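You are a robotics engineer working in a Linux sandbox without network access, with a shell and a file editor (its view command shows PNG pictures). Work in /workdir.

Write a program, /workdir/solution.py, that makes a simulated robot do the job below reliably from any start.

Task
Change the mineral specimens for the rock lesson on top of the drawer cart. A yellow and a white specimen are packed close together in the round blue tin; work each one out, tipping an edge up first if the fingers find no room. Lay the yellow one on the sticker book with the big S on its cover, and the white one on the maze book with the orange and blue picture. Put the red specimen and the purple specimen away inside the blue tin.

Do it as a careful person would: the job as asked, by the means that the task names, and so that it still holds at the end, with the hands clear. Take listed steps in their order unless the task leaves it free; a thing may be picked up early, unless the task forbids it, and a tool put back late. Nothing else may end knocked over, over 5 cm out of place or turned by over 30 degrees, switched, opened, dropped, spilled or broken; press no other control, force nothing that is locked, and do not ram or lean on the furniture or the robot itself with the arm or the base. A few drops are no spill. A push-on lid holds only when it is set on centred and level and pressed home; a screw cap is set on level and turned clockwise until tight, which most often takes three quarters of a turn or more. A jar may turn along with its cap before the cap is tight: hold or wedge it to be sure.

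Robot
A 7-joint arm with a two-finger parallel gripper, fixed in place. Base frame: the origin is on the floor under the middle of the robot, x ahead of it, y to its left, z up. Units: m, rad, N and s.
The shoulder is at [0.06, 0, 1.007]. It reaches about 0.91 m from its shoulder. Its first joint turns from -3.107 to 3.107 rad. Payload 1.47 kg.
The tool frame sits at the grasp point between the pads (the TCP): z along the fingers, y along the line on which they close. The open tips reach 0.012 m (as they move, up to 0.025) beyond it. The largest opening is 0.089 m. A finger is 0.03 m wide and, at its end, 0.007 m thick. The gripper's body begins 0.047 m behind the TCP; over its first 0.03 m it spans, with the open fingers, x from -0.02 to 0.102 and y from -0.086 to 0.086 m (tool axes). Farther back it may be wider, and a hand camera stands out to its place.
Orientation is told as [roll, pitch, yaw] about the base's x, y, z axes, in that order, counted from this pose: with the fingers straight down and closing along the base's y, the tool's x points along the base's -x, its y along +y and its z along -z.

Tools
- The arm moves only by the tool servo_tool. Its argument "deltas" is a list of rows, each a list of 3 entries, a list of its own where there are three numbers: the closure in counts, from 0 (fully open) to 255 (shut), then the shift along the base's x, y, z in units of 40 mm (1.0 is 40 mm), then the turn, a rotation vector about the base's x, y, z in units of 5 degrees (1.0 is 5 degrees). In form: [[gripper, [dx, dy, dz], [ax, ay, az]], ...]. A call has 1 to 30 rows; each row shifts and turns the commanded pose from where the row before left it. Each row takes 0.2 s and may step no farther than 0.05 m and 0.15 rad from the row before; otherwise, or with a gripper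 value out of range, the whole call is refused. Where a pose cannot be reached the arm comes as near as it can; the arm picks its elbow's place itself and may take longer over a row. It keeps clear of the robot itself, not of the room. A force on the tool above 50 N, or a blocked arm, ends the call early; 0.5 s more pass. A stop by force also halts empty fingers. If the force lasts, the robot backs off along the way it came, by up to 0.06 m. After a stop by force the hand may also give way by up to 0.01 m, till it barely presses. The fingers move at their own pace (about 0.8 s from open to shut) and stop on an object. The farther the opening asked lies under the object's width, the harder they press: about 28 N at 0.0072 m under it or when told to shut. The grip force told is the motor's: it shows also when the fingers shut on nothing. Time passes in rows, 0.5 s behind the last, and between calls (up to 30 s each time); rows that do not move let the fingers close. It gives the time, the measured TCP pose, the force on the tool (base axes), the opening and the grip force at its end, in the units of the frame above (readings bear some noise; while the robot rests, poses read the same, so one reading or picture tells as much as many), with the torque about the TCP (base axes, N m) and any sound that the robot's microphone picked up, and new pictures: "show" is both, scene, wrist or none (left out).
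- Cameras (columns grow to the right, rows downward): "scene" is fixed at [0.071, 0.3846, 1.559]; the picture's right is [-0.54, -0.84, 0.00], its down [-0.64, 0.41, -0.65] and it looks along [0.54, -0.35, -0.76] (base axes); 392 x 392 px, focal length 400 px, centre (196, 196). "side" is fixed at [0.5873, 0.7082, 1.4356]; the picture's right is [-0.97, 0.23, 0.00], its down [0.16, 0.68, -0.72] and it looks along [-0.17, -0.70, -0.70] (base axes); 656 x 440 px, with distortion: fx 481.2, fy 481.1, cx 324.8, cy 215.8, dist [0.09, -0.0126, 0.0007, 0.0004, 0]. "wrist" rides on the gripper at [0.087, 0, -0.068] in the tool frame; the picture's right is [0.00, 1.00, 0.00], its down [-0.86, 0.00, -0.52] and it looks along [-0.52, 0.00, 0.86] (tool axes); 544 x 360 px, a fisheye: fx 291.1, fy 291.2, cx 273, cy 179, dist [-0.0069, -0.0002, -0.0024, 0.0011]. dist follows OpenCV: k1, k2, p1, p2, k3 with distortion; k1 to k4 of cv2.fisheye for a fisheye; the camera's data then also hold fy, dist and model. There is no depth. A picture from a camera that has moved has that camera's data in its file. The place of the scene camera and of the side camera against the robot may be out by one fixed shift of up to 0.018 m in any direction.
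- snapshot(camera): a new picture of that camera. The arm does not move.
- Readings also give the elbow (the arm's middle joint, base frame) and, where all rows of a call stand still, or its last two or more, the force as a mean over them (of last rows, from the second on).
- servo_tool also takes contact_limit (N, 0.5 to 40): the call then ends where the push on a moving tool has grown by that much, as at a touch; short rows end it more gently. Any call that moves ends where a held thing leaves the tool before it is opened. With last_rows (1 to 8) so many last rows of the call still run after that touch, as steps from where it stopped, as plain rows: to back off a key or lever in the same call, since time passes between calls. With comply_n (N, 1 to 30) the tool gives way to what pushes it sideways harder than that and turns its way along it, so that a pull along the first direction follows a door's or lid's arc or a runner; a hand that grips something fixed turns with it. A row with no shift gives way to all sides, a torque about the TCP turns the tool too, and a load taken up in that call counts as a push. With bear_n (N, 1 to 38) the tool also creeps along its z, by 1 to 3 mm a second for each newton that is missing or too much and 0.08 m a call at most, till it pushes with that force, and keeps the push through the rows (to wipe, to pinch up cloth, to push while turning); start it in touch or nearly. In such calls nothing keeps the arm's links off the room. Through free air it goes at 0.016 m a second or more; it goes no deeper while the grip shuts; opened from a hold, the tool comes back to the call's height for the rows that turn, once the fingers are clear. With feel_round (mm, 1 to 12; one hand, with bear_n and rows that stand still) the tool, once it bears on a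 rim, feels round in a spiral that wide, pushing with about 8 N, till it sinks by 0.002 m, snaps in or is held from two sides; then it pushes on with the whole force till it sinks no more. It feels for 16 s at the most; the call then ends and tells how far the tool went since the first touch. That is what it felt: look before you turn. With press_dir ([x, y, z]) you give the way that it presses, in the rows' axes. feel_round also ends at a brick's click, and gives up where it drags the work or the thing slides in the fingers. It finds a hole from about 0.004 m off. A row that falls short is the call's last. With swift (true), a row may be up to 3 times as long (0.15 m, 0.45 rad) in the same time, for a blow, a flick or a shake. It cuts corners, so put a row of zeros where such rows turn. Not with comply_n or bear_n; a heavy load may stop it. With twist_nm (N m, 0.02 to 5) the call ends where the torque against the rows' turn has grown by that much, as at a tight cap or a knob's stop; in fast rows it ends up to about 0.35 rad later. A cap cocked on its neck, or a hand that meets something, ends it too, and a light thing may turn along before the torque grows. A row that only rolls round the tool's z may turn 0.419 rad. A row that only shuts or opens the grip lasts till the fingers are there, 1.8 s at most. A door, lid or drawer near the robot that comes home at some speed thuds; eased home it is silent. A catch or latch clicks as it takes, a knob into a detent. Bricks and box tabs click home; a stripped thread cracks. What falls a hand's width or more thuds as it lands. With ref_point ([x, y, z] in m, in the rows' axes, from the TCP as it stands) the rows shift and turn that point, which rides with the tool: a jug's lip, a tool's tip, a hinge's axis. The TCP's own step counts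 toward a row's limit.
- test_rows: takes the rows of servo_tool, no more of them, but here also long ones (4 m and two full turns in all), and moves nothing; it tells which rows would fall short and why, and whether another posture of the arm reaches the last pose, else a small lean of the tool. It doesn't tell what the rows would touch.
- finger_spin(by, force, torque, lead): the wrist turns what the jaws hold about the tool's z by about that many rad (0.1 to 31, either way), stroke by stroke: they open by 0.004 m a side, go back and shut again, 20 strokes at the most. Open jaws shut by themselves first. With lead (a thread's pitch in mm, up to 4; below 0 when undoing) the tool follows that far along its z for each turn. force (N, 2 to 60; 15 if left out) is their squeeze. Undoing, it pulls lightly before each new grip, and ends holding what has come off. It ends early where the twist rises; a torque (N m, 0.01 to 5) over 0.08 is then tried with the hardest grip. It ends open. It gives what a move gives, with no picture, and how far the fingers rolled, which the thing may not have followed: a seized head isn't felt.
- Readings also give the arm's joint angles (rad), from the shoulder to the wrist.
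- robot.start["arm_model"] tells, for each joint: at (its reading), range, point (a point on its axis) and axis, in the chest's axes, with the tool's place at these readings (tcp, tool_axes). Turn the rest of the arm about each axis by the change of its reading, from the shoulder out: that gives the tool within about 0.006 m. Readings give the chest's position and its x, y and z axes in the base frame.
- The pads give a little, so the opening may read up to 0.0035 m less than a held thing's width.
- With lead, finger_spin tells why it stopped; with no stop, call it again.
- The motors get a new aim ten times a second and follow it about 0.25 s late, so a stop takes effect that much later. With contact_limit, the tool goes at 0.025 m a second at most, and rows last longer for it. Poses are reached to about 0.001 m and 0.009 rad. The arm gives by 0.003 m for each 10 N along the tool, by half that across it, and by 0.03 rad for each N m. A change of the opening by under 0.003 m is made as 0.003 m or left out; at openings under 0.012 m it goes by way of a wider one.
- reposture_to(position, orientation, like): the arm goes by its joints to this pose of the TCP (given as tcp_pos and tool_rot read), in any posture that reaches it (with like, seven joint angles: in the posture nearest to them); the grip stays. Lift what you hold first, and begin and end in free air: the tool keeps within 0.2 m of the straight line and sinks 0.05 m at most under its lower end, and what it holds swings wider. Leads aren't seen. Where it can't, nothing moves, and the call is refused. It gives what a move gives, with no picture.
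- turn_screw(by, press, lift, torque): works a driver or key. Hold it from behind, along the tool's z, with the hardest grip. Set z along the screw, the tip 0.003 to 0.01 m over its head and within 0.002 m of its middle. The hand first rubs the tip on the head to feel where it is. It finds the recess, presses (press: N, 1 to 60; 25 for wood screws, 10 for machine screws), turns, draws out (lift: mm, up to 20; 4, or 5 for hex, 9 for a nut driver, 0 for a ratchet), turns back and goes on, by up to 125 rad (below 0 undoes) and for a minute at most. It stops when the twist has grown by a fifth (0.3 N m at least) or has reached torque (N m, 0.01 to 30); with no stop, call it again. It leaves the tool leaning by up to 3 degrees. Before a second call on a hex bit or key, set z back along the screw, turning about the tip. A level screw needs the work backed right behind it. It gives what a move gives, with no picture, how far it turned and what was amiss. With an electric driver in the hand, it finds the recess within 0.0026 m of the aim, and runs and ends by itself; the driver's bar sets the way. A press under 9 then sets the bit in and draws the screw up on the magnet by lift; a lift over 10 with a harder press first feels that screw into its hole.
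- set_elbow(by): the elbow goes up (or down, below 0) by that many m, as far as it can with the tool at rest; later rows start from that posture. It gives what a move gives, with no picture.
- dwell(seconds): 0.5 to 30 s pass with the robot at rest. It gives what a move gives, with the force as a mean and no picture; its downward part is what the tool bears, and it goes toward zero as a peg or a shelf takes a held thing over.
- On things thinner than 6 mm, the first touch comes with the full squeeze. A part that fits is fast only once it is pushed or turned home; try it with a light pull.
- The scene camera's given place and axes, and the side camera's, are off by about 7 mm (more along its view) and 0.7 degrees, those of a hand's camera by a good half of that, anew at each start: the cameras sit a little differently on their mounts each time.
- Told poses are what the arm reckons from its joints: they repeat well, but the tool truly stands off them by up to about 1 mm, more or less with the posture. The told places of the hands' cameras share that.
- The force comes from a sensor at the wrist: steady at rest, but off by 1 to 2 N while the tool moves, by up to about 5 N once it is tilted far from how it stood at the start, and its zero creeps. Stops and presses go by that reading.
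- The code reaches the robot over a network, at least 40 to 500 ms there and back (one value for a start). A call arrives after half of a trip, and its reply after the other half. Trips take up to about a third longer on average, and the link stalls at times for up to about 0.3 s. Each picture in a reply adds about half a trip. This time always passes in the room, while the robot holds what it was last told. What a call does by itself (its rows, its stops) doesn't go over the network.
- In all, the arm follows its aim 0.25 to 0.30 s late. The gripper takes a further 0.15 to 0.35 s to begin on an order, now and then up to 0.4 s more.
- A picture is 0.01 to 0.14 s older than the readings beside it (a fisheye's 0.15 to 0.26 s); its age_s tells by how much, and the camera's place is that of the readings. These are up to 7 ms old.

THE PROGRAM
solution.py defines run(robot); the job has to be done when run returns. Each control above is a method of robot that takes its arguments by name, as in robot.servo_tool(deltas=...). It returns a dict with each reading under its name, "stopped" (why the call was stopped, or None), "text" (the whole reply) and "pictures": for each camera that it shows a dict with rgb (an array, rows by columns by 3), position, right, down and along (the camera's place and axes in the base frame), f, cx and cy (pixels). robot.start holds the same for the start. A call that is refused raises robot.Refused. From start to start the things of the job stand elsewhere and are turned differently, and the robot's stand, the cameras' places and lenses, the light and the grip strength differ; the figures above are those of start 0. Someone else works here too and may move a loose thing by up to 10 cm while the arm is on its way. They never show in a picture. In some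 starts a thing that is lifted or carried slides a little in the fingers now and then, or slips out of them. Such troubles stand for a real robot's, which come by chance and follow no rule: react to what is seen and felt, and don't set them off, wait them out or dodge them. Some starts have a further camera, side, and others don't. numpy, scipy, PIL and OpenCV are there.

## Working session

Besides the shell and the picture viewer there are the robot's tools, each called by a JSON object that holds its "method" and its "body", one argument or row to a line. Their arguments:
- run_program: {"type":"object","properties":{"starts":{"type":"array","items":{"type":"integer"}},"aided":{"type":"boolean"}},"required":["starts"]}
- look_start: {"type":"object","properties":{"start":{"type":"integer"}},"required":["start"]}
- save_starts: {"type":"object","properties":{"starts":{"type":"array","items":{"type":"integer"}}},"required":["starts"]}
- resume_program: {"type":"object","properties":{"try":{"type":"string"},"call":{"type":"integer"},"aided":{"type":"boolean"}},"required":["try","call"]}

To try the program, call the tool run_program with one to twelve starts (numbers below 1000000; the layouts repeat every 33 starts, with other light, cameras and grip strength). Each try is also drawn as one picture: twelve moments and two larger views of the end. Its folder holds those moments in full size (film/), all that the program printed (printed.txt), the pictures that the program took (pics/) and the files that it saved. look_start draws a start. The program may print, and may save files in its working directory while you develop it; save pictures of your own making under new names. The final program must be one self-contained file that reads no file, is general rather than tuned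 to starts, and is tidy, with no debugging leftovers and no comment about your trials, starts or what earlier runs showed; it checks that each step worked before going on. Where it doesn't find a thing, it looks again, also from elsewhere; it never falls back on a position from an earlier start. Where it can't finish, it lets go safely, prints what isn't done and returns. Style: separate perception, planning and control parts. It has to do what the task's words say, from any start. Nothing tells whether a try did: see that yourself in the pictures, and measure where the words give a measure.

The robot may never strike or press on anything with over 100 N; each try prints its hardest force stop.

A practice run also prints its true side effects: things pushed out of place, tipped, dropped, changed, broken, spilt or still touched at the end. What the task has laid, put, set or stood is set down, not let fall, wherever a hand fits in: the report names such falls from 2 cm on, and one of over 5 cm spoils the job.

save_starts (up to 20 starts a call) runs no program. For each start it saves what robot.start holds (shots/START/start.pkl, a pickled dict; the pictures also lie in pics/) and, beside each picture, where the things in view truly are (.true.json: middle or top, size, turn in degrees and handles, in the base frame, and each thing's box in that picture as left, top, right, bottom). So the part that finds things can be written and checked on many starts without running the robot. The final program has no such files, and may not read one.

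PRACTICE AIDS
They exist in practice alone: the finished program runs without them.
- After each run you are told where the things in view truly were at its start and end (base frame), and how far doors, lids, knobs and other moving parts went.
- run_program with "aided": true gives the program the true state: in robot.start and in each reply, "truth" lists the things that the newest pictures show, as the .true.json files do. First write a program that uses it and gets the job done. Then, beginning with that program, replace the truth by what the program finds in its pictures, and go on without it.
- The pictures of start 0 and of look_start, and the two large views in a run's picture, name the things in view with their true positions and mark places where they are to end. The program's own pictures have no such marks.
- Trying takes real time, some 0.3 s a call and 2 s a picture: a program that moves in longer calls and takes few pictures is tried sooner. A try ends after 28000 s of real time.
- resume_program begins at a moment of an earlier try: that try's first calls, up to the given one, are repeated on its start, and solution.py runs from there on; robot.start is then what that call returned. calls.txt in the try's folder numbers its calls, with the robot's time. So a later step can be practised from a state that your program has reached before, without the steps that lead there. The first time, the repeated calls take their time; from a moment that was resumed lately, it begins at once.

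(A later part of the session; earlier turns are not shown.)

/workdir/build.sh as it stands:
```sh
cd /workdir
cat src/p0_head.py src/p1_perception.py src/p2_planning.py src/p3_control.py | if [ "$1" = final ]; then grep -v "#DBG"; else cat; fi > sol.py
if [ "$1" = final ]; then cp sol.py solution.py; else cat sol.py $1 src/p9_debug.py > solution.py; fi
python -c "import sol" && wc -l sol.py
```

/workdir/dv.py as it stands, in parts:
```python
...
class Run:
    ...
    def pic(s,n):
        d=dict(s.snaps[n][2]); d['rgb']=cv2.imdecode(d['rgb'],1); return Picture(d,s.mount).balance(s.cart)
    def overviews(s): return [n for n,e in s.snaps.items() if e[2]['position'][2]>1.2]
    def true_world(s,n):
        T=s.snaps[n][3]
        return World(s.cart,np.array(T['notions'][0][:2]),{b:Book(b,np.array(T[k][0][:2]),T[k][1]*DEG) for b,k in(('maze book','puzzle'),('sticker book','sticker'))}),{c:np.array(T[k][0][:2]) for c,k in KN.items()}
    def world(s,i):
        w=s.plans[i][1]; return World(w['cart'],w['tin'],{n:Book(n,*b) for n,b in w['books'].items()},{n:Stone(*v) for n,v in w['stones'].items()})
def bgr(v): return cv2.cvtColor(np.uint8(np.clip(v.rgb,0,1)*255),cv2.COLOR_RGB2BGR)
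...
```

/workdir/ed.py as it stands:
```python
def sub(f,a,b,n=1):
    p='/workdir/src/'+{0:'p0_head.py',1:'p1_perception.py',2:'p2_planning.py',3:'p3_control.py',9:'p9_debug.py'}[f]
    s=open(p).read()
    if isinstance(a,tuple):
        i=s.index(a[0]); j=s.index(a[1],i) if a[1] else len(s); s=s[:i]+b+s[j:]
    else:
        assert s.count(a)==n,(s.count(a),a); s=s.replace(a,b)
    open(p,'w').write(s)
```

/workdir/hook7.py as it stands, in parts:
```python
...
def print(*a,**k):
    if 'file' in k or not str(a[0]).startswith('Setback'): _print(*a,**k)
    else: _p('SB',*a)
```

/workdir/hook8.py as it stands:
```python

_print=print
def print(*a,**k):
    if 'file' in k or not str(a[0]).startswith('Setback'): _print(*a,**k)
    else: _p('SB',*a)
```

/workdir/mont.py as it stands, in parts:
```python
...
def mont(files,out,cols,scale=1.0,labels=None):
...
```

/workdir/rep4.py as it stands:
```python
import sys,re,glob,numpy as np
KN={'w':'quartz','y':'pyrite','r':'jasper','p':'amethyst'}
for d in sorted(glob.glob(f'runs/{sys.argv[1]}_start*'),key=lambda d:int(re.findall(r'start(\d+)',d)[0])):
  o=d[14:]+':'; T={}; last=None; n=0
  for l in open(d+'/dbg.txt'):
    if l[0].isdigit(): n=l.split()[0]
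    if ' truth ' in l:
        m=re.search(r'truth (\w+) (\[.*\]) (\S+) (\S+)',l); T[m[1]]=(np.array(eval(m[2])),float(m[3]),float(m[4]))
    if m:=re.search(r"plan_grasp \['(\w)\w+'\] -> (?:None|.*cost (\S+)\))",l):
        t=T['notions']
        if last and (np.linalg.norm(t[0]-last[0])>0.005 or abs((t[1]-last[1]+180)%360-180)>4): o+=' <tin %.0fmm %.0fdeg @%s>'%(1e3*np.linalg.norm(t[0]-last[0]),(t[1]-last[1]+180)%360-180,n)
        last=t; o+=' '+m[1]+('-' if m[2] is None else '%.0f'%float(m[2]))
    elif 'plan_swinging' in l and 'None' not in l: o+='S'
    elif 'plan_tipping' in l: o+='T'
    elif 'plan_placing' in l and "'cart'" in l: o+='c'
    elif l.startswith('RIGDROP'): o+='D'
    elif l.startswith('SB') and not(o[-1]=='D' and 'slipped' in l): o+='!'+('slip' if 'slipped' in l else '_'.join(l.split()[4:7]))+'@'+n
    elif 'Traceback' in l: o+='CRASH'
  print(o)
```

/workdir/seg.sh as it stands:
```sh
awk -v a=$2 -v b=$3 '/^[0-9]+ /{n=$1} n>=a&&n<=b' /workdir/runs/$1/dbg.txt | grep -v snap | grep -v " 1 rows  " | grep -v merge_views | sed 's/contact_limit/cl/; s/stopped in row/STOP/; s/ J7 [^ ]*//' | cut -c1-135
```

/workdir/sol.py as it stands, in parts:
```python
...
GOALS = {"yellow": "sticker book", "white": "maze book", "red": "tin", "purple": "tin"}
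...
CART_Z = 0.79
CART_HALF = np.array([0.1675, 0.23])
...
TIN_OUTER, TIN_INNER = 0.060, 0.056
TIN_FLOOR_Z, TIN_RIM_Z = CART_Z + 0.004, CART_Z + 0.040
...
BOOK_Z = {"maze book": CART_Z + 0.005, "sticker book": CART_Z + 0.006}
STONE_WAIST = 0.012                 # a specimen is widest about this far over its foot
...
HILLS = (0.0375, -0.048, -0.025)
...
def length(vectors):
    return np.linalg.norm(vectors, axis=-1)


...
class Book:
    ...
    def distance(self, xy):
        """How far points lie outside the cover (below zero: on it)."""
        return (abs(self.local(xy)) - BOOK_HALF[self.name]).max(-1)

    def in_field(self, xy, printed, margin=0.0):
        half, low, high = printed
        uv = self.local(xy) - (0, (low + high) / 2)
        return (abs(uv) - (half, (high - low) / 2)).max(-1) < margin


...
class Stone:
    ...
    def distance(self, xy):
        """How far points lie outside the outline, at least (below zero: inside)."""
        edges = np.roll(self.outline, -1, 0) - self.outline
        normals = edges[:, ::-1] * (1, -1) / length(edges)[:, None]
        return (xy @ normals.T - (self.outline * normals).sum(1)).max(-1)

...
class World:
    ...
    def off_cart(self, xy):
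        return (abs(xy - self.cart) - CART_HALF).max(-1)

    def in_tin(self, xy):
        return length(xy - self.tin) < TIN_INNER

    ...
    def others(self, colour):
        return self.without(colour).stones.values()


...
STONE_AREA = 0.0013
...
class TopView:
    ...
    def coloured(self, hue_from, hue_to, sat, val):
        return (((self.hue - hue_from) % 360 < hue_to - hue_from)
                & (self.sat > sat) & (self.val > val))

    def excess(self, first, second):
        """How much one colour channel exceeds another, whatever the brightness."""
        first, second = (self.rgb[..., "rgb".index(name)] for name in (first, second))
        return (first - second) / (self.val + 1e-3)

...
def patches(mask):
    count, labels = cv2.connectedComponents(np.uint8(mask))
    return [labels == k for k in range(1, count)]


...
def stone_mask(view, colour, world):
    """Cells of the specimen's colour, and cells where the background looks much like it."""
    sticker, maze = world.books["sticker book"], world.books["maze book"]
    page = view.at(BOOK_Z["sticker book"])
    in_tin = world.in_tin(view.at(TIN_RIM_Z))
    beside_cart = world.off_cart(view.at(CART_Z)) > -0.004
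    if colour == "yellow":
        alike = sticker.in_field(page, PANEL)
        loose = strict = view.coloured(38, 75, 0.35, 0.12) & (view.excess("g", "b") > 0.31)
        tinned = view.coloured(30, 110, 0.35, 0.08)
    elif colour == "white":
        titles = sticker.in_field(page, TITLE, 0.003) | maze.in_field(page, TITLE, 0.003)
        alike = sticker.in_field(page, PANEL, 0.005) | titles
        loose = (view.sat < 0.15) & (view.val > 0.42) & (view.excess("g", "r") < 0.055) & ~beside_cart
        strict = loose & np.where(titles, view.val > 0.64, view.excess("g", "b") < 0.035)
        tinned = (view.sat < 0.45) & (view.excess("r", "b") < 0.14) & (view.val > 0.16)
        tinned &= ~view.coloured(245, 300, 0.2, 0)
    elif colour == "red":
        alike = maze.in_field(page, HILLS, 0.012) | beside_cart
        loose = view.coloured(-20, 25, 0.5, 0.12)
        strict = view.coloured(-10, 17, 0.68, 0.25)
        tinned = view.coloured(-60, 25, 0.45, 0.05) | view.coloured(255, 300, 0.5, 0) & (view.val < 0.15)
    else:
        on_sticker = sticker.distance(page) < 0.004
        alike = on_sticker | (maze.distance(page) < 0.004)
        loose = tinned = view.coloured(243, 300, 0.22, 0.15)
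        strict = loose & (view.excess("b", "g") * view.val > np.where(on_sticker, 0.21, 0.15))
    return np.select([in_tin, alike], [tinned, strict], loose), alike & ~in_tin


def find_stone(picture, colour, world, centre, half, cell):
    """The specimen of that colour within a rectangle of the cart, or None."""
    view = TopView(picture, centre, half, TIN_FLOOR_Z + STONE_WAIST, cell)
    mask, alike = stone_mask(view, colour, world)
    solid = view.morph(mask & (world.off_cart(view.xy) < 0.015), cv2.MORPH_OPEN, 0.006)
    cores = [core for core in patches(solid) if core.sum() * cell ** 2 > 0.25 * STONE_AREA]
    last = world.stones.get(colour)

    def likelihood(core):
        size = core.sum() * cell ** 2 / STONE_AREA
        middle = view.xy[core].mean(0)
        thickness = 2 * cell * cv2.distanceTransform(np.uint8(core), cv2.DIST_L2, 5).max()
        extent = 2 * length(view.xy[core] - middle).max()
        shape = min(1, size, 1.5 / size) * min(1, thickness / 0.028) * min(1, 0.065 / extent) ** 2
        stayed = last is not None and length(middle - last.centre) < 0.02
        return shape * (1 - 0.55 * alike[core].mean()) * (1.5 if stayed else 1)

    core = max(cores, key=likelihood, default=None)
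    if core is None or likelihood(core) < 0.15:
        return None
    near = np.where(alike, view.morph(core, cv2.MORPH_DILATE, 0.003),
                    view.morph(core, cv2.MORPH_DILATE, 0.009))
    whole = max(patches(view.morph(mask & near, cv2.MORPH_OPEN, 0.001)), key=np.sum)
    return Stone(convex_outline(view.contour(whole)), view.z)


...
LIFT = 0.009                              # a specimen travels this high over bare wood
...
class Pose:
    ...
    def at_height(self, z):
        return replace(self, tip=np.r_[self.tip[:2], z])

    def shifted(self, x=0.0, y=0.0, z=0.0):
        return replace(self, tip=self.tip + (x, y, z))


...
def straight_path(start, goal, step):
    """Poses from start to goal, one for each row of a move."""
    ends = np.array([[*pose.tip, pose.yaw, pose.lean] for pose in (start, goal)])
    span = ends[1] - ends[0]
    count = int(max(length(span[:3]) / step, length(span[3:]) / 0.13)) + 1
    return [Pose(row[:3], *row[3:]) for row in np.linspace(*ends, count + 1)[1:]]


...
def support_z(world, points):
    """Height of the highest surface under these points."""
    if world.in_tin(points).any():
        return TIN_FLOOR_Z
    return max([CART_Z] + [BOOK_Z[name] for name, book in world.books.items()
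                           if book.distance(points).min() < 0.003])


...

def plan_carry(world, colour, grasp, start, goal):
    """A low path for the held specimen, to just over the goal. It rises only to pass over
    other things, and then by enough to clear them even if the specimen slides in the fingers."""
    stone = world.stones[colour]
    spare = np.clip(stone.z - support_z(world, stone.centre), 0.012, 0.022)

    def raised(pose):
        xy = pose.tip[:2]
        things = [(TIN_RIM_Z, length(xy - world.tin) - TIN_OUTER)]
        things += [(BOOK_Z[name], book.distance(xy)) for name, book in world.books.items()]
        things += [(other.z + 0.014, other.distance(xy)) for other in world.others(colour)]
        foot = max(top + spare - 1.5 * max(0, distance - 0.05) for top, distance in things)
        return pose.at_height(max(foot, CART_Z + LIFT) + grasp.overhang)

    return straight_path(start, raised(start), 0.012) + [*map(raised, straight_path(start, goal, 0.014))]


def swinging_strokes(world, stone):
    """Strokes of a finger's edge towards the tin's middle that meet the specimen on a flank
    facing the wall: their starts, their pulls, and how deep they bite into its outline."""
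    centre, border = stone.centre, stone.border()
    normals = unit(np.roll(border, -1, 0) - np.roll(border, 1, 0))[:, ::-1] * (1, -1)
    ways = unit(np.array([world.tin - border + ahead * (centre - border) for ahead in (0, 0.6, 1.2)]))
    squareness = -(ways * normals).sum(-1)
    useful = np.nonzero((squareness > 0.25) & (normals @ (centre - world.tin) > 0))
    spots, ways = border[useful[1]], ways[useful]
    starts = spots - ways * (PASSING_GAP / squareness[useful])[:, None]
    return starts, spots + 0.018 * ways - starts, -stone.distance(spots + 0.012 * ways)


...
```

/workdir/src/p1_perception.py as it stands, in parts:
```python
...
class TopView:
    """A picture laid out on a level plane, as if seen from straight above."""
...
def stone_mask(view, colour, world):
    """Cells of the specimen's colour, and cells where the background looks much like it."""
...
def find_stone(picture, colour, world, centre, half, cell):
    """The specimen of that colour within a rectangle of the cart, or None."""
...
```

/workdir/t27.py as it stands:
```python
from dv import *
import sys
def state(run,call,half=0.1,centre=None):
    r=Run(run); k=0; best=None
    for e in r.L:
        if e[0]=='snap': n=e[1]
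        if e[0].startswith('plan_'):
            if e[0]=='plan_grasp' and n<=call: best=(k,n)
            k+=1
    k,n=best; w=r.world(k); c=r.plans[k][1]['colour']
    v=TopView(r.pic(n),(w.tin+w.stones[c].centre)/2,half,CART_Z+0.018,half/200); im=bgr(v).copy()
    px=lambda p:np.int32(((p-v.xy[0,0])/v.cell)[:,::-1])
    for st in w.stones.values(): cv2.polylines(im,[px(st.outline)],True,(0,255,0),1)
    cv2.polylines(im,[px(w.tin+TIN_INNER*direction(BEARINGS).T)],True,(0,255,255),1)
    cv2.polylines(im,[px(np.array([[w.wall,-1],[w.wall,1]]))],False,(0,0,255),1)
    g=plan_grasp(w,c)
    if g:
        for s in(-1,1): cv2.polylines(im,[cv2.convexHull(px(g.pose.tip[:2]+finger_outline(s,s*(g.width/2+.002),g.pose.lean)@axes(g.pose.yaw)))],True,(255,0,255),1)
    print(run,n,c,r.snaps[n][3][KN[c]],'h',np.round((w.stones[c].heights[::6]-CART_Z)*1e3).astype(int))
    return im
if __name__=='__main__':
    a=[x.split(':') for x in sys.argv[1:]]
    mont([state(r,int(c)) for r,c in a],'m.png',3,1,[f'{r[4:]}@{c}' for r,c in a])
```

{"method": "run_program", "body": {
  "starts": [111,112,115,116,117,118,139,140,141,142,143,146],
  "aided": true
}}

```text
start 111: the program ran to its end; ended at 293 s after 191 calls; force stops 0; side effects: none; picture: runs/040_start111/film.png
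truly, at the start (base frame, m): pyrite specimen middle [0.544, 0.17, 0.805], turned 180.0 degrees; sticker book middle [0.414, 0.321, 0.793], turned 163.0 degrees; quartz specimen middle [0.595, 0.171, 0.808], turned 180.0 degrees; puzzle book middle [0.426, 0.105, 0.792], turned -96.0 degrees; jasper specimen middle [0.665, 0.331, 0.801], turned 76.0 degrees; notions tin middle [0.571, 0.17, 0.81], turned 180.0 degrees; amethyst specimen middle [0.646, -0.029, 0.803], turned 136.0 degrees; pocket paint case middle [0.453, -0.275, 0.814], turned -90.0 degrees; cart crayon drawer middle [0.508, 0.165, 0.704], slid to 0.0 (shut 0.0, open 0.23); pencil box middle [0.598, -0.29, 0.829], turned -90.0 degrees
truly, at the end (base frame, m): pyrite specimen middle [0.408, 0.324, 0.807], turned 180.0 degrees; sticker book middle [0.414, 0.321, 0.793], turned 163.0 degrees; quartz specimen middle [0.429, 0.106, 0.809], turned 179.0 degrees; puzzle book middle [0.426, 0.105, 0.792], turned -96.0 degrees; jasper specimen middle [0.598, 0.172, 0.805], turned 80.0 degrees; notions tin middle [0.571, 0.17, 0.81], turned 180.0 degrees; amethyst specimen middle [0.551, 0.177, 0.807], turned 131.0 degrees
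truly, parts that move: cart crayon drawer slides from 0 (shut) to 230 (open) mm: 0 at the start, 0 to 0 on the way, 0 at the end; cart pencil drawer slides from 0 (shut) to 230 (open) mm: 0 at the start, 0 to 0 on the way, 0 at the end; cart marker drawer slides from 0 (shut) to 230 (open) mm: 0 at the start, 0 to 0 on the way, 0 at the end; cart letter drawer slides from 0 (shut) to 230 (open) mm: 0 at the start, 0 to 0 on the way, 0 at the end; copier power key slides from 0 (shut) to 3 (open) mm: -0 at the start, -0 to -0 on the way, -0 at the end; copier copy key slides from 0 (shut) to 3 (open) mm: -0 at the start, -0 to -0 on the way, -0 at the end
All four specimens are in their places.

start 112: the program ran to its end; ended at 328 s after 213 calls; force stops 0; side effects: none; picture: runs/040_start112/film.png
truly, at the start (base frame, m): pyrite specimen middle [0.522, 0.119, 0.805], turned 180.0 degrees; sticker book middle [0.371, 0.318, 0.793], turned -169.0 degrees; quartz specimen middle [0.574, 0.12, 0.808], turned 180.0 degrees; puzzle book middle [0.39, 0.039, 0.792], turned -15.0 degrees; jasper specimen middle [0.426, 0.159, 0.801], turned 4.0 degrees; notions tin middle [0.55, 0.119, 0.81], turned 180.0 degrees; amethyst specimen middle [0.609, 0.014, 0.803], turned 97.0 degrees; cart crayon drawer middle [0.458, 0.165, 0.704], slid to 0.0 (shut 0.0, open 0.23)
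truly, at the end (base frame, m): pyrite specimen middle [0.369, 0.32, 0.807], turned 180.0 degrees; sticker book middle [0.371, 0.318, 0.793], turned -169.0 degrees; quartz specimen middle [0.391, 0.04, 0.809], turned 175.0 degrees; puzzle book middle [0.39, 0.039, 0.792], turned -15.0 degrees; jasper specimen middle [0.577, 0.123, 0.805], turned 10.0 degrees; notions tin middle [0.55, 0.119, 0.81], turned 180.0 degrees; amethyst specimen middle [0.532, 0.104, 0.807], turned 42.0 degrees
truly, parts that move: cart crayon drawer slides from 0 (shut) to 230 (open) mm: 0 at the start, 0 to 0 on the way, 0 at the end; cart pencil drawer slides from 0 (shut) to 230 (open) mm: 0 at the start, 0 to 0 on the way, 0 at the end; cart marker drawer slides from 0 (shut) to 230 (open) mm: 0 at the start, 0 to 0 on the way, 0 at the end; copier copy key slides from 0 (shut) to 3 (open) mm: -0 at the start, -0 to -0 on the way, -0 at the end; cart letter drawer slides from 0 (shut) to 230 (open) mm: 0 at the start, 0 to 0 on the way, 0 at the end; copier power key slides from 0 (shut) to 3 (open) mm: -0 at the start, -0 to -0 on the way, -0 at the end; cart counter drawer slides from 0 (shut) to 230 (open) mm: 0 at the start, 0 to 0 on the way, 0 at the end
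All four specimens are in their places.

start 115: the program ran to its end; ended at 260 s after 185 calls; force stops 0; side effects: none; picture: runs/040_start115/film.png
truly, at the start (base frame, m): pyrite specimen middle [0.522, 0.142, 0.805], turned 180.0 degrees; sticker book middle [0.378, 0.237, 0.793], turned 65.0 degrees; quartz specimen middle [0.574, 0.143, 0.808], turned 180.0 degrees; puzzle book middle [0.393, 0.024, 0.792], turned -9.0 degrees; jasper specimen middle [0.543, 0.343, 0.801], turned 176.0 degrees; notions tin middle [0.55, 0.142, 0.81], turned 180.0 degrees; amethyst specimen middle [0.617, 0.019, 0.803], turned -65.0 degrees; pocket paint case middle [0.403, -0.275, 0.814], turned -90.0 degrees; pencil box middle [0.548, -0.29, 0.829], turned -90.0 degrees; copier power key middle [0.488, -0.468, 0.901], slid to -0.0 (shut 0.0, open 0.003); copier copy key middle [0.393, -0.468, 0.901], slid to -0.0 (shut 0.0, open 0.003)
truly, at the end (base frame, m): pyrite specimen middle [0.377, 0.237, 0.807], turned -178.0 degrees; sticker book middle [0.378, 0.237, 0.793], turned 65.0 degrees; quartz specimen middle [0.395, 0.026, 0.809], turned 170.0 degrees; puzzle book middle [0.393, 0.024, 0.792], turned -9.0 degrees; jasper specimen middle [0.578, 0.138, 0.805], turned 176.0 degrees; notions tin middle [0.55, 0.142, 0.81], turned 180.0 degrees; amethyst specimen middle [0.532, 0.145, 0.807], turned -75.0 degrees
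truly, parts that move: copier power key slides from 0 (shut) to 3 (open) mm: -0 at the start, -0 to -0 on the way, -0 at the end; copier copy key slides from 0 (shut) to 3 (open) mm: -0 at the start, -0 to -0 on the way, -0 at the end; cart crayon drawer slides from 0 (shut) to 230 (open) mm: 0 at the start, 0 to 0 on the way, 0 at the end; cart pencil drawer slides from 0 (shut) to 230 (open) mm: 0 at the start, 0 to 0 on the way, 0 at the end; cart marker drawer slides from 0 (shut) to 230 (open) mm: 0 at the start, 0 to 0 on the way, 0 at the end; cart letter drawer slides from 0 (shut) to 230 (open) mm: 0 at the start, 0 to 0 on the way, 0 at the end
All four specimens are in their places.

start 116: the program ran to its end; ended at 253 s after 182 calls; force stops 0; side effects: none; picture: runs/040_start116/film.png
truly, at the start (base frame, m): pyrite specimen middle [0.533, 0.171, 0.805], turned 180.0 degrees; sticker book middle [0.425, 0.325, 0.793], turned -11.0 degrees; quartz specimen middle [0.585, 0.172, 0.808], turned -180.0 degrees; puzzle book middle [0.416, 0.105, 0.792], turned -96.0 degrees; jasper specimen middle [0.654, 0.344, 0.801], turned -17.0 degrees; notions tin middle [0.561, 0.17, 0.81], turned 180.0 degrees; amethyst specimen middle [0.611, -0.027, 0.803], turned 82.0 degrees; crayon middle [0.448, 0.308, 0.695], turned -4.0 degrees; crayon middle [0.447, 0.277, 0.695], turned 1.0 degrees; crayon middle [0.45, 0.246, 0.695], turned 6.0 degrees; crayon middle [0.449, 0.184, 0.695], turned -6.0 degrees; cart crayon drawer middle [0.508, 0.165, 0.704], slid to 0.0 (shut 0.0, open 0.23); crayon middle [0.445, 0.149, 0.695], turned 2.0 degrees
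truly, at the end (base frame, m): pyrite specimen middle [0.423, 0.326, 0.807], turned 180.0 degrees; sticker book middle [0.425, 0.325, 0.793], turned -11.0 degrees; quartz specimen middle [0.418, 0.105, 0.809], turned 179.0 degrees; puzzle book middle [0.416, 0.105, 0.792], turned -96.0 degrees; jasper specimen middle [0.589, 0.178, 0.805], turned 18.0 degrees; notions tin middle [0.561, 0.17, 0.81], turned -180.0 degrees; amethyst specimen middle [0.543, 0.184, 0.807], turned 85.0 degrees
truly, parts that move: cart crayon drawer slides from 0 (shut) to 230 (open) mm: 0 at the start, 0 to 0 on the way, 0 at the end; cart pencil drawer slides from 0 (shut) to 230 (open) mm: 0 at the start, 0 to 0 on the way, 0 at the end; copier power key slides from 0 (shut) to 3 (open) mm: -0 at the start, -0 to -0 on the way, -0 at the end
All four specimens are in their places.

start 117: the program ran to its end; ended at 544 s after 381 calls; force stops 0; side effects: none; picture: runs/040_start117/film.png
truly, at the start (base frame, m): pyrite specimen middle [0.573, 0.174, 0.805], turned 180.0 degrees; sticker book middle [0.424, 0.244, 0.793], turned 57.0 degrees; quartz specimen middle [0.624, 0.175, 0.808], turned 180.0 degrees; puzzle book middle [0.593, -0.021, 0.792], turned -56.0 degrees; jasper specimen middle [0.601, 0.289, 0.801], turned 98.0 degrees; notions tin middle [0.6, 0.174, 0.81], turned 180.0 degrees; amethyst specimen middle [0.458, 0.006, 0.803], turned 166.0 degrees; crayon middle [0.448, 0.258, 0.695], turned -4.0 degrees; crayon middle [0.447, 0.227, 0.695], turned 1.0 degrees; crayon middle [0.449, 0.134, 0.695], turned -6.0 degrees
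truly, at the end (base frame, m): pyrite specimen middle [0.421, 0.245, 0.807], turned 180.0 degrees; sticker book middle [0.424, 0.244, 0.793], turned 57.0 degrees; quartz specimen middle [0.597, -0.019, 0.809], turned 170.0 degrees; puzzle book middle [0.593, -0.021, 0.792], turned -56.0 degrees; jasper specimen middle [0.628, 0.17, 0.805], turned -179.0 degrees; notions tin middle [0.6, 0.174, 0.81], turned 180.0 degrees; amethyst specimen middle [0.575, 0.184, 0.807], turned 164.0 degrees
truly, parts that move: cart crayon drawer slides from 0 (shut) to 230 (open) mm: 0 at the start, 0 to 0 on the way, 0 at the end; cart pencil drawer slides from 0 (shut) to 230 (open) mm: 0 at the start, 0 to 0 on the way, 0 at the end; copier copy key slides from 0 (shut) to 3 (open) mm: -0 at the start, -0 to -0 on the way, -0 at the end; copier power key slides from 0 (shut) to 3 (open) mm: -0 at the start, -0 to -0 on the way, -0 at the end
Not done: the yellow specimen is not at the sticker book.

start 118: the program ran to its end; ended at 255 s after 185 calls; force stops 0; side effects: none; picture: runs/040_start118/film.png
truly, at the start (base frame, m): pyrite specimen middle [0.539, 0.17, 0.805], turned 180.0 degrees; sticker book middle [0.504, 0.326, 0.793], turned 167.0 degrees; quartz specimen middle [0.59, 0.171, 0.808], turned 180.0 degrees; puzzle book middle [0.421, 0.105, 0.792], turned -96.0 degrees; jasper specimen middle [0.62, 0.331, 0.801], turned 28.0 degrees; notions tin middle [0.566, 0.17, 0.81], turned 180.0 degrees; amethyst specimen middle [0.535, -0.002, 0.803], turned -74.0 degrees; pocket paint case middle [0.453, -0.275, 0.814], turned -90.0 degrees
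truly, at the end (base frame, m): pyrite specimen middle [0.502, 0.33, 0.807], turned 180.0 degrees; sticker book middle [0.504, 0.326, 0.793], turned 167.0 degrees; quartz specimen middle [0.431, 0.102, 0.81], turned 156.0 degrees; puzzle book middle [0.421, 0.105, 0.792], turned -96.0 degrees; jasper specimen middle [0.595, 0.178, 0.805], turned 27.0 degrees; notions tin middle [0.568, 0.17, 0.81], turned 180.0 degrees; amethyst specimen middle [0.544, 0.174, 0.807], turned -72.0 degrees
truly, parts that move: cart crayon drawer slides from 0 (shut) to 230 (open) mm: 0 at the start, 0 to 0 on the way, 0 at the end; cart pencil drawer slides from 0 (shut) to 230 (open) mm: 0 at the start, 0 to 0 on the way, 0 at the end; cart marker drawer slides from 0 (shut) to 230 (open) mm: 0 at the start, 0 to 0 on the way, 0 at the end; cart letter drawer slides from 0 (shut) to 230 (open) mm: 0 at the start, 0 to 0 on the way, 0 at the end; copier power key slides from 0 (shut) to 3 (open) mm: -0 at the start, -0 to -0 on the way, -0 at the end
All four specimens are in their places.

start 139: the program ran to its end; ended at 343 s after 240 calls; force stops 0; side effects: none; picture: runs/040_start139/film.png
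truly, at the start (base frame, m): pyrite specimen middle [0.622, 0.125, 0.805], turned 180.0 degrees; sticker book middle [0.504, 0.307, 0.793], turned -172.0 degrees; quartz specimen middle [0.674, 0.126, 0.808], turned -180.0 degrees; puzzle book middle [0.471, 0.009, 0.792], turned -115.0 degrees; jasper specimen middle [0.694, 0.283, 0.801], turned -161.0 degrees; notions tin middle [0.65, 0.124, 0.81], turned 180.0 degrees; amethyst specimen middle [0.539, 0.173, 0.803], turned 125.0 degrees; pocket paint case middle [0.503, -0.275, 0.814], turned -90.0 degrees; copier copy key middle [0.493, -0.468, 0.901], slid to -0.0 (shut 0.0, open 0.003); pencil box middle [0.648, -0.29, 0.829], turned -90.0 degrees; copier power key middle [0.588, -0.468, 0.901], slid to -0.0 (shut 0.0, open 0.003)
truly, at the end (base frame, m): pyrite specimen middle [0.501, 0.31, 0.807], turned 180.0 degrees; sticker book middle [0.504, 0.307, 0.793], turned -172.0 degrees; quartz specimen middle [0.475, 0.011, 0.809], turned 166.0 degrees; puzzle book middle [0.471, 0.009, 0.792], turned -115.0 degrees; jasper specimen middle [0.677, 0.117, 0.805], turned 171.0 degrees; notions tin middle [0.65, 0.124, 0.81], turned -180.0 degrees; amethyst specimen middle [0.625, 0.125, 0.807], turned 120.0 degrees
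truly, parts that move: copier copy key slides from 0 (shut) to 3 (open) mm: -0 at the start, -0 to -0 on the way, -0 at the end; copier power key slides from 0 (shut) to 3 (open) mm: -0 at the start, -0 to -0 on the way, -0 at the end; cart crayon drawer slides from 0 (shut) to 230 (open) mm: 0 at the start, 0 to 0 on the way, 0 at the end; cart pencil drawer slides from 0 (shut) to 230 (open) mm: 0 at the start, 0 to 0 on the way, 0 at the end; cart marker drawer slides from 0 (shut) to 230 (open) mm: 0 at the start, 0 to 0 on the way, 0 at the end; cart letter drawer slides from 0 (shut) to 230 (open) mm: 0 at the start, 0 to 0 on the way, 0 at the end
All four specimens are in their places.

start 140: the program ran to its end; ended at 267 s after 182 calls; force stops 0; side effects: none; picture: runs/040_start140/film.png
truly, at the start (base frame, m): pyrite specimen middle [0.573, 0.227, 0.805], turned 180.0 degrees; sticker book middle [0.455, 0.347, 0.793], turned -82.0 degrees; quartz specimen middle [0.624, 0.228, 0.808], turned 180.0 degrees; puzzle book middle [0.403, 0.077, 0.792], turned 5.0 degrees; jasper specimen middle [0.667, 0.358, 0.801], turned 17.0 degrees; notions tin middle [0.6, 0.227, 0.81], turned 180.0 degrees; amethyst specimen middle [0.484, 0.248, 0.803], turned -177.0 degrees
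truly, at the end (base frame, m): pyrite specimen middle [0.453, 0.347, 0.807], turned 180.0 degrees; sticker book middle [0.455, 0.347, 0.793], turned -82.0 degrees; quartz specimen middle [0.406, 0.079, 0.809], turned -180.0 degrees; puzzle book middle [0.403, 0.077, 0.792], turned 5.0 degrees; jasper specimen middle [0.631, 0.236, 0.805], turned 25.0 degrees; notions tin middle [0.604, 0.228, 0.81], turned -180.0 degrees; amethyst specimen middle [0.579, 0.228, 0.807], turned -177.0 degrees
truly, parts that move: cart crayon drawer slides from 0 (shut) to 230 (open) mm: 0 at the start, 0 to 0 on the way, 0 at the end; cart pencil drawer slides from 0 (shut) to 230 (open) mm: 0 at the start, 0 to 0 on the way, 0 at the end; cart marker drawer slides from 0 (shut) to 230 (open) mm: 0 at the start, 0 to 0 on the way, 0 at the end; cart letter drawer slides from 0 (shut) to 230 (open) mm: 0 at the start, 0 to 0 on the way, 0 at the end
All four specimens are in their places.

start 141: the program ran to its end; ended at 268 s after 185 calls; force stops 0; side effects: none; picture: runs/040_start141/film.png
truly, at the start (base frame, m): pyrite specimen middle [0.622, 0.161, 0.805], turned 180.0 degrees; sticker book middle [0.505, 0.281, 0.793], turned -82.0 degrees; quartz specimen middle [0.674, 0.162, 0.808], turned 180.0 degrees; puzzle book middle [0.451, -0.029, 0.792], turned -173.0 degrees; jasper specimen middle [0.671, 0.281, 0.801], turned 10.0 degrees; notions tin middle [0.65, 0.161, 0.81], turned 180.0 degrees; amethyst specimen middle [0.621, -0.073, 0.803], turned 54.0 degrees; pocket paint case middle [0.503, -0.325, 0.814], turned -90.0 degrees; copier copy key middle [0.493, -0.518, 0.901], slid to -0.0 (shut 0.0, open 0.003); pencil box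 middle [0.648, -0.34, 0.829], turned -90.0 degrees; copier power key middle [0.588, -0.518, 0.901], slid to -0.0 (shut 0.0, open 0.003)
truly, at the end (base frame, m): pyrite specimen middle [0.503, 0.283, 0.807], turned 180.0 degrees; sticker book middle [0.505, 0.281, 0.793], turned -82.0 degrees; quartz specimen middle [0.454, -0.028, 0.809], turned 160.0 degrees; puzzle book middle [0.451, -0.029, 0.792], turned -173.0 degrees; jasper specimen middle [0.677, 0.169, 0.805], turned 21.0 degrees; notions tin middle [0.651, 0.161, 0.81], turned 180.0 degrees; amethyst specimen middle [0.629, 0.176, 0.807], turned 95.0 degrees
truly, parts that move: copier copy key slides from 0 (shut) to 3 (open) mm: -0 at the start, -0 to -0 on the way, -0 at the end; copier power key slides from 0 (shut) to 3 (open) mm: -0 at the start, -0 to -0 on the way, -0 at the end; cart crayon drawer slides from 0 (shut) to 230 (open) mm: 0 at the start, 0 to 0 on the way, 0 at the end; cart pencil drawer slides from 0 (shut) to 230 (open) mm: 0 at the start, 0 to 0 on the way, 0 at the end; cart marker drawer slides from 0 (shut) to 230 (open) mm: 0 at the start, 0 to 0 on the way, 0 at the end; cart letter drawer slides from 0 (shut) to 230 (open) mm: 0 at the start, 0 to 0 on the way, 0 at the end
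All four specimens are in their places.

start 142: the program ran to its end; ended at 293 s after 214 calls; force stops 0; side effects: none; picture: runs/040_start142/film.png
truly, at the start (base frame, m): pyrite specimen middle [0.573, 0.168, 0.805], turned 180.0 degrees; sticker book middle [0.455, 0.288, 0.793], turned -82.0 degrees; quartz specimen middle [0.624, 0.169, 0.808], turned 180.0 degrees; puzzle book middle [0.426, 0.11, 0.792], turned 112.0 degrees; jasper specimen middle [0.625, 0.309, 0.801], turned 138.0 degrees; notions tin middle [0.6, 0.168, 0.81], turned 180.0 degrees; amethyst specimen middle [0.431, -0.078, 0.803], turned -146.0 degrees; cart crayon drawer middle [0.508, 0.115, 0.704], slid to 0.0 (shut 0.0, open 0.23)
truly, at the end (base frame, m): pyrite specimen middle [0.453, 0.29, 0.807], turned -177.0 degrees; sticker book middle [0.455, 0.288, 0.793], turned -82.0 degrees; quartz specimen middle [0.428, 0.112, 0.809], turned -180.0 degrees; puzzle book middle [0.426, 0.11, 0.792], turned 112.0 degrees; jasper specimen middle [0.628, 0.164, 0.805], turned 179.0 degrees; notions tin middle [0.6, 0.168, 0.81], turned 180.0 degrees; amethyst specimen middle [0.589, 0.19, 0.807], turned -126.0 degrees
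truly, parts that move: cart crayon drawer slides from 0 (shut) to 230 (open) mm: 0 at the start, 0 to 0 on the way, 0 at the end; cart pencil drawer slides from 0 (shut) to 230 (open) mm: 0 at the start, 0 to 0 on the way, 0 at the end; cart marker drawer slides from 0 (shut) to 230 (open) mm: 0 at the start, 0 to 0 on the way, 0 at the end; cart letter drawer slides from 0 (shut) to 230 (open) mm: 0 at the start, 0 to 0 on the way, 0 at the end; copier copy key slides from 0 (shut) to 3 (open) mm: -0 at the start, -0 to -0 on the way, -0 at the end; copier power key slides from 0 (shut) to 3 (open) mm: -0 at the start, -0 to -0 on the way, -0 at the end
All four specimens are in their places.

start 143: the program ran to its end; ended at 947 s after 692 calls; force stops 0; side effects: none; picture: runs/040_start143/film.png
truly, at the start (base frame, m): pyrite specimen middle [0.668, 0.12, 0.805], turned 180.0 degrees; sticker book middle [0.536, 0.153, 0.793], turned -78.0 degrees; quartz specimen middle [0.72, 0.121, 0.808], turned 180.0 degrees; puzzle book middle [0.523, -0.006, 0.792], turned -176.0 degrees; jasper specimen middle [0.673, 0.265, 0.801], turned -82.0 degrees; notions tin middle [0.696, 0.12, 0.81], turned 180.0 degrees; amethyst specimen middle [0.635, -0.058, 0.803], turned -167.0 degrees; cart crayon drawer middle [0.558, 0.115, 0.704], slid to 0.0 (shut 0.0, open 0.23)
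truly, at the end (base frame, m): pyrite specimen middle [0.532, 0.15, 0.807], turned -167.0 degrees; sticker book middle [0.532, 0.151, 0.793], turned -79.0 degrees; quartz specimen middle [0.527, -0.008, 0.809], turned 169.0 degrees; puzzle book middle [0.523, -0.006, 0.792], turned -176.0 degrees; jasper specimen middle [0.738, 0.195, 0.799], turned 126.0 degrees; notions tin middle [0.696, 0.115, 0.81], turned 179.0 degrees; amethyst specimen middle [0.726, 0.105, 0.807], turned -82.0 degrees
truly, parts that move: cart crayon drawer slides from 0 (shut) to 230 (open) mm: 0 at the start, 0 to 0 on the way, 0 at the end; cart pencil drawer slides from 0 (shut) to 230 (open) mm: 0 at the start, 0 to 0 on the way, 0 at the end; cart marker drawer slides from 0 (shut) to 230 (open) mm: 0 at the start, 0 to 0 on the way, 0 at the end; copier copy key slides from 0 (shut) to 3 (open) mm: -0 at the start, -0 to -0 on the way, -0 at the end; cart letter drawer slides from 0 (shut) to 230 (open) mm: 0 at the start, 0 to 0 on the way, 0 at the end; copier power key slides from 0 (shut) to 3 (open) mm: -0 at the start, -0 to -0 on the way, -0 at the end
Not done: the red specimen is not at the tin.

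start 146: the program ran to its end; ended at 308 s after 182 calls; force stops 0; side effects: none; picture: runs/040_start146/film.png
truly, at the start (base frame, m): pyrite specimen middle [0.584, 0.12, 0.805], turned 180.0 degrees; sticker book middle [0.47, 0.264, 0.793], turned 1.0 degrees; quartz specimen middle [0.636, 0.121, 0.808], turned 180.0 degrees; puzzle book middle [0.484, -0.004, 0.792], turned -5.0 degrees; jasper specimen middle [0.687, 0.238, 0.801], turned -15.0 degrees; notions tin middle [0.612, 0.12, 0.81], turned 180.0 degrees; amethyst specimen middle [0.573, -0.092, 0.803], turned 101.0 degrees; cart crayon drawer middle [0.558, 0.115, 0.704], slid to 0.0 (shut 0.0, open 0.23)
truly, at the end (base frame, m): pyrite specimen middle [0.468, 0.266, 0.807], turned 180.0 degrees; sticker book middle [0.47, 0.264, 0.793], turned 1.0 degrees; quartz specimen middle [0.487, -0.003, 0.809], turned 166.0 degrees; puzzle book middle [0.484, -0.004, 0.792], turned -5.0 degrees; jasper specimen middle [0.64, 0.125, 0.805], turned 15.0 degrees; notions tin middle [0.612, 0.12, 0.81], turned -180.0 degrees; amethyst specimen middle [0.591, 0.131, 0.807], turned 100.0 degrees
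truly, parts that move: cart crayon drawer slides from 0 (shut) to 230 (open) mm: 0 at the start, 0 to 0 on the way, 0 at the end; cart pencil drawer slides from 0 (shut) to 230 (open) mm: 0 at the start, 0 to 0 on the way, 0 at the end; cart marker drawer slides from 0 (shut) to 230 (open) mm: 0 at the start, 0 to 0 on the way, 0 at the end; cart letter drawer slides from 0 (shut) to 230 (open) mm: 0 at the start, 0 to 0 on the way, 0 at the end
All four specimens are in their places.
```

```bash
cd /workdir && python rep4.py 040
```

```text
111: y0 w0 r3 p1
112: y0 w0 r0 p1!did_not_come@160 p0
115: y0 w0 r0 p1
116: y0 w0 r1 p0
117: y0 w0 r1!specimen_is_not@137!specimen_is_not@150!specimen_is_not@163!specimen_is_not@176!specimen_is_not@189!specimen_is_not@202!specimen_is_not@215!specimen_is_not@228!specimen_is_not@241!specimen_is_not@254!specimen_is_not@267!specimen_is_not@280!specimen_is_not@293!specimen_is_not@306!specimen_is_not@319 p0
118: y0 w0 r1 p0
139: y0 w0 r2!did_not_come@115 r0!lost_the_red@145 r1 p0
140: y0 w0 r1 p0
141: y0 w0 r0 p0
142: y0 w0 r3!did_not_come@118 r0 p0
143: y1!slip@38 y7T y6!missed_the_yellow@97 y7c y0 y0 w1 r1!slip@278 r-T r-T r-T r25T r21!missed_the_red@419 r-!find_no_room@441 r-!find_no_room@463 r-!find_no_room@485 r-!find_no_room@507 r-!find_no_room@529 r-!find_no_room@551 r-!find_no_room@574 r-!find_no_room@596 r-!find_no_room@618 r-!find_no_room@640 p0
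146: y0 w0 r1 p0
```

```bash
cd /workdir && python rep5.py 040; sh seg.sh 040_start143 272 281 | cut -c1-125;  cat > t36.py <<'E'
from t27 import *
r=Run('040_start117'); ims=[]
print(r.overviews()[:8])
for n in [m for m in r.overviews() if m<137][-1:]+[m for m in r.snaps if m<=137][-1:]:
    w,T=r.true_world(n); T=T['yellow']; p=r.pic(n)
    v=TopView(p,w.cart,CART_HALF+0.03,TIN_FLOOR_Z+STONE_WAIST,0.0012); im=bgr(v).copy(); m,al=stone_mask(v,'yellow',w)
    cs,_=cv2.findContours(np.uint8(m),cv2.RETR_LIST,cv2.CHAIN_APPROX_NONE); cv2.drawContours(im,cs,-1,(0,255,0),1); ims.append(im)
    s=find_stone(p,'yellow',w,w.cart,CART_HALF+0.03,0.0015); print(n,T,s and s.centre,p.position)
for c in (296,332):
    im=np.zeros_like(ims[0]); h=im.shape[0]; im[:,:h]=cv2.resize(state('040_start143',c+8),(h,h)); ims.append(im)
mont(ims,'m.png',2)
E
python t36.py
```

```text
040_start143 60 y rel [-66  22] finger [-9 -2] yaw -15 lean 0 pull [-33   7] moved [-10   2  -1] tilt 120 74 tin [0 0] 8556s 8507
040_start143 300 r rel [43 68] finger [0 7] yaw 0 lean 22 pull [-33   7] moved [-2  1  0] tilt 168 168 tin [0 0] 8432 8359s 826
040_start143 327 r rel [41 69] finger [3 5] yaw 0 lean 24 pull [-33   7] moved [-2  1  0] tilt 168 168 tin [-1 -1] 8427 8361s 8269
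040_start143 354 r rel [40 71] finger [0 2] yaw -15 lean 26 pull [-28  20] moved [0 7 0] tilt 168 168 tin [0 0] 842 8359s 8254
040_start143 381 r rel [40 78] finger [ 0 -3] yaw 0 lean 20 pull [-28  20] moved [-1  3  0] tilt 168 168 tin [0 0] 8432 8354s 8279
  * still_there ['red'] -> True 0.0s
273 t 389.6 2 rows  [0.6711, 0.265, 0.8151] [  0  -4 -30] g 147 0.0428 18.3 [-0.1, -0.1, 0.2]                                
      truth jasper [0.673, 0.266, 0.801] -80.0 0
274 t 391.1 2 rows  [0.6711, 0.265, 0.815] [  0  -4 -30] g 123 0.0456 0.2 [-0.1, 0.0, 0.1]                                   
275 t 392.8 2 rows  [0.6711, 0.2651, 0.8152] [  0  -4 -30] g 144 0.0428 17.3 [-0.2, 0.1, 0.4]                                
276 t 394.2 4 rows  [0.6712, 0.265, 0.8243] [  0  -4 -30] g 144 0.0428 18.1 [0.1, 0.0, -0.8]                                 
      truth jasper [0.673, 0.266, 0.81] -80.0 0
  * plan_placing ['red', 'tin'] -> Pose([0.7235 0.1129 0.796 ] yaw -15 lean 18) 0.4s
277 t 396.8 13 rows  [0.6958, 0.1856, 0.8664] [  0 -11 -22] g 144 0.038 0.0 [0.0, -0.3, -0.2] STOP 8: the held thing left the
      truth jasper [0.74, 0.184, 0.799] 142.0 168
      truth notions [0.697, 0.116, 0.81] 178.0 0
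278 t 397.9 2 rows  [0.6957, 0.1859, 0.8663] [  0 -11 -22] g 144 0.038 0.1 [0.0, -0.2, -0.1]                                 
SB Setback: the red specimen slipped out of the fingers.
279 t 399.0 2 rows  [0.6954, 0.1857, 0.8834] [  0 -11 -22] g 144 0.038 0.0 [-0.2, -0.1, 0.0]                                 
280 t 401.9 11 rows  [0.4944, 0.1141, 1.1799] [0 0 0] g 0 0.0884 0.0 [0.3, 0.0, -0.2]                                        
[4, 19, 46, 84, 128, 141, 154, 167]
128 [0.421 0.245] [ 0.43448332 -0.11825369] [0.35866949 0.11749767 1.24842339]
137 [0.421 0.245] None [ 0.43699507 -0.14581243  0.98084686]
040_start143 300 red ([0.74, 0.184, 0.799], 142.0, 168) h [16 17 19 10  6  4  6  7  8 11 23 27 16 19 17]
040_start143 327 red ([0.738, 0.185, 0.799], 141.0, 168) h [17 17 20 11  8  7  8  7  8 11 22 30 19 22 21]
```

View /workdir/m.png

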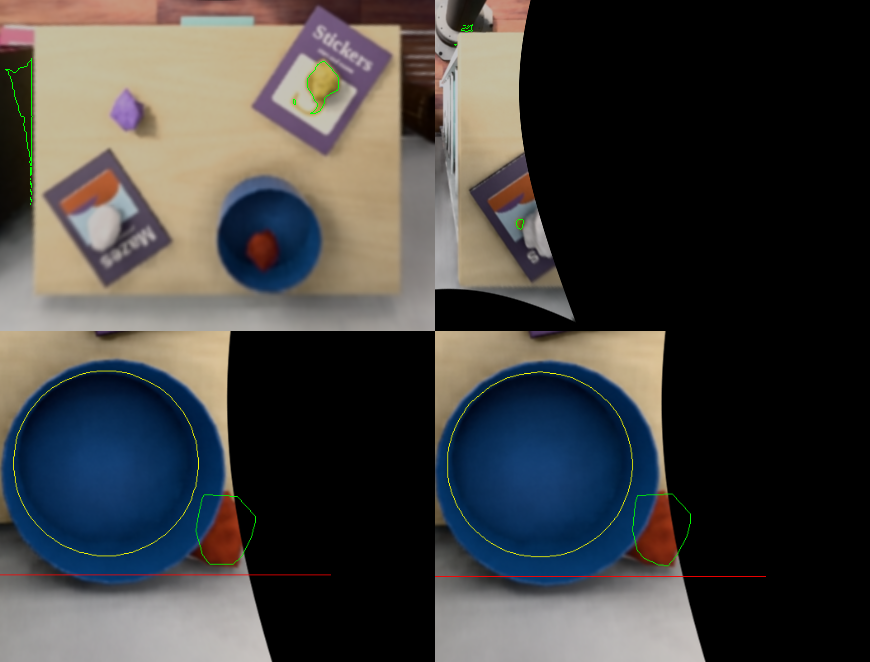

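```bash
cd /workdir && cat > e15.py <<'E'
from ed import sub
sub(1,'''        loose = strict = view.coloured(38, 75, 0.35, 0.12) & (view.excess("g", "b") > 0.31)
''','''        loose = view.coloured(38, 75, 0.35, 0.12) & (view.excess("g", "b") > 0.31)
        strict = loose & (view.val > 0.22)
''')
sub(1,"alike = maze.in_field(page, HILLS, 0.012) | beside_cart","alike = maze.in_field(page, HILLS, 0.012)")
sub(1,'''    return np.select([in_tin, alike]''','''    alike |= beside_cart
    return np.select([in_tin, alike]''')
sub(1,'''    cores = [core for core in patches(solid) if core.sum() * cell ** 2 > 0.25 * STONE_AREA]
''','''    cores = [core for core in patches(solid)
             if core.sum() * cell ** 2 > 0.25 * STONE_AREA and world.off_cart(view.xy[core].mean(0)) < 0]
''')
sub(2,('def plan_carry','def swinging_strokes'),'''def plan_carry(world, colour, grasp, start, goal):
    """A low path for the held specimen, to just over the goal. It keeps away from the gap behind the
    cart, and rises only over other things, by enough to clear them even if it slides in the fingers."""
    stone = world.stones[colour]
    spare = np.clip(stone.z - support_z(world, stone.centre), 0.012, 0.022)

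    def raised(pose):
        xy = pose.tip[:2]
        things = [(TIN_RIM_Z, length(xy - world.tin) - TIN_OUTER)]
        things += [(BOOK_Z[name], book.distance(xy)) for name, book in world.books.items()]
        things += [(other.z + 0.014, other.distance(xy)) for other in world.others(colour)]
        foot = max(top + spare - 1.5 * max(0, distance - 0.05) for top, distance in things)
        return pose.at_height(max(foot, CART_Z + LIFT) + grasp.overhang)

    detour = [pose.shifted(x=world.cart[0] - pose.tip[0]) for pose in (start, goal)
              if pose.tip[0] > world.cart[0] + 0.03 and not world.in_tin(pose.tip[:2])]
    legs = zip([start, *detour], [*detour, goal])
    path = [raised(pose) for leg in legs for pose in straight_path(*leg, 0.014)]
    return straight_path(start, raised(start), 0.012) + path


''')
E
python e15.py && sh build.sh hook8.py && awk 'length>110' sol.py; cat > t40.py <<'E'
from dv import *
import os,sys
from multiprocessing import Pool
def one(d):
    r=Run(d[5:]); o=[]; k=0
    for n in r.overviews()[1:14]:
        w,T=r.true_world(n); p=r.pic(n)
        for c in GOALS:
            s=find_stone(p,c,w,w.cart,CART_HALF+0.03,0.0015); k+=1
            if s is None or length(s.centre-T[c])>0.012: o.append('%s@%d:%s'%(c[0],n,s and int(1e3*length(s.centre-T[c]))))
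    return d[5:],k,o
if __name__=='__main__':
    D=[d for d in sorted(glob.glob('runs/03[3-9]_*')+glob.glob('runs/04*')) if os.path.exists(d+'/log.pkl')]
    with Pool(2) as p: R=p.map(one,D)
    print(sum(r[1] for r in R)); [print(r[0],*r[2][:8]) for r in R if r[2]]
E
OMP_NUM_THREADS=1 python t40.py
```

```text
1348 sol.py
1316
033_start80 w@257:98
039_start114 w@76:None w@118:None w@163:None w@222:None w@272:None r@272:None w@325:None w@379:None
```

```bash
cd /workdir && cat > t41.py <<'E'
from t27 import *
ims=[]
for a in sys.argv[1:]:
    d,n,c=a.split(':'); n=int(n); r=Run(d); w,T=r.true_world(n); p=r.pic(n)
    v=TopView(p,w.cart,CART_HALF+0.03,TIN_FLOOR_Z+STONE_WAIST,0.0012); im=bgr(v).copy(); m,al=stone_mask(v,c,w)
    cs,_=cv2.findContours(np.uint8(m),cv2.RETR_LIST,cv2.CHAIN_APPROX_NONE); cv2.drawContours(im,cs,-1,(0,255,0),1); ims.append(im)
    s=find_stone(p,c,w,w.cart,CART_HALF+0.03,0.0015); print(n,T[c],s and s.centre,w.cart)
mont(ims,'m.png',2)
E
python t41.py 033_start80:257:white 039_start114:272:red
```

```text
257 [ 0.485 -0.001] [ 0.58284865 -0.01571554] [0.572 0.115]
272 [0.608 0.174] None [0.473 0.165]
```

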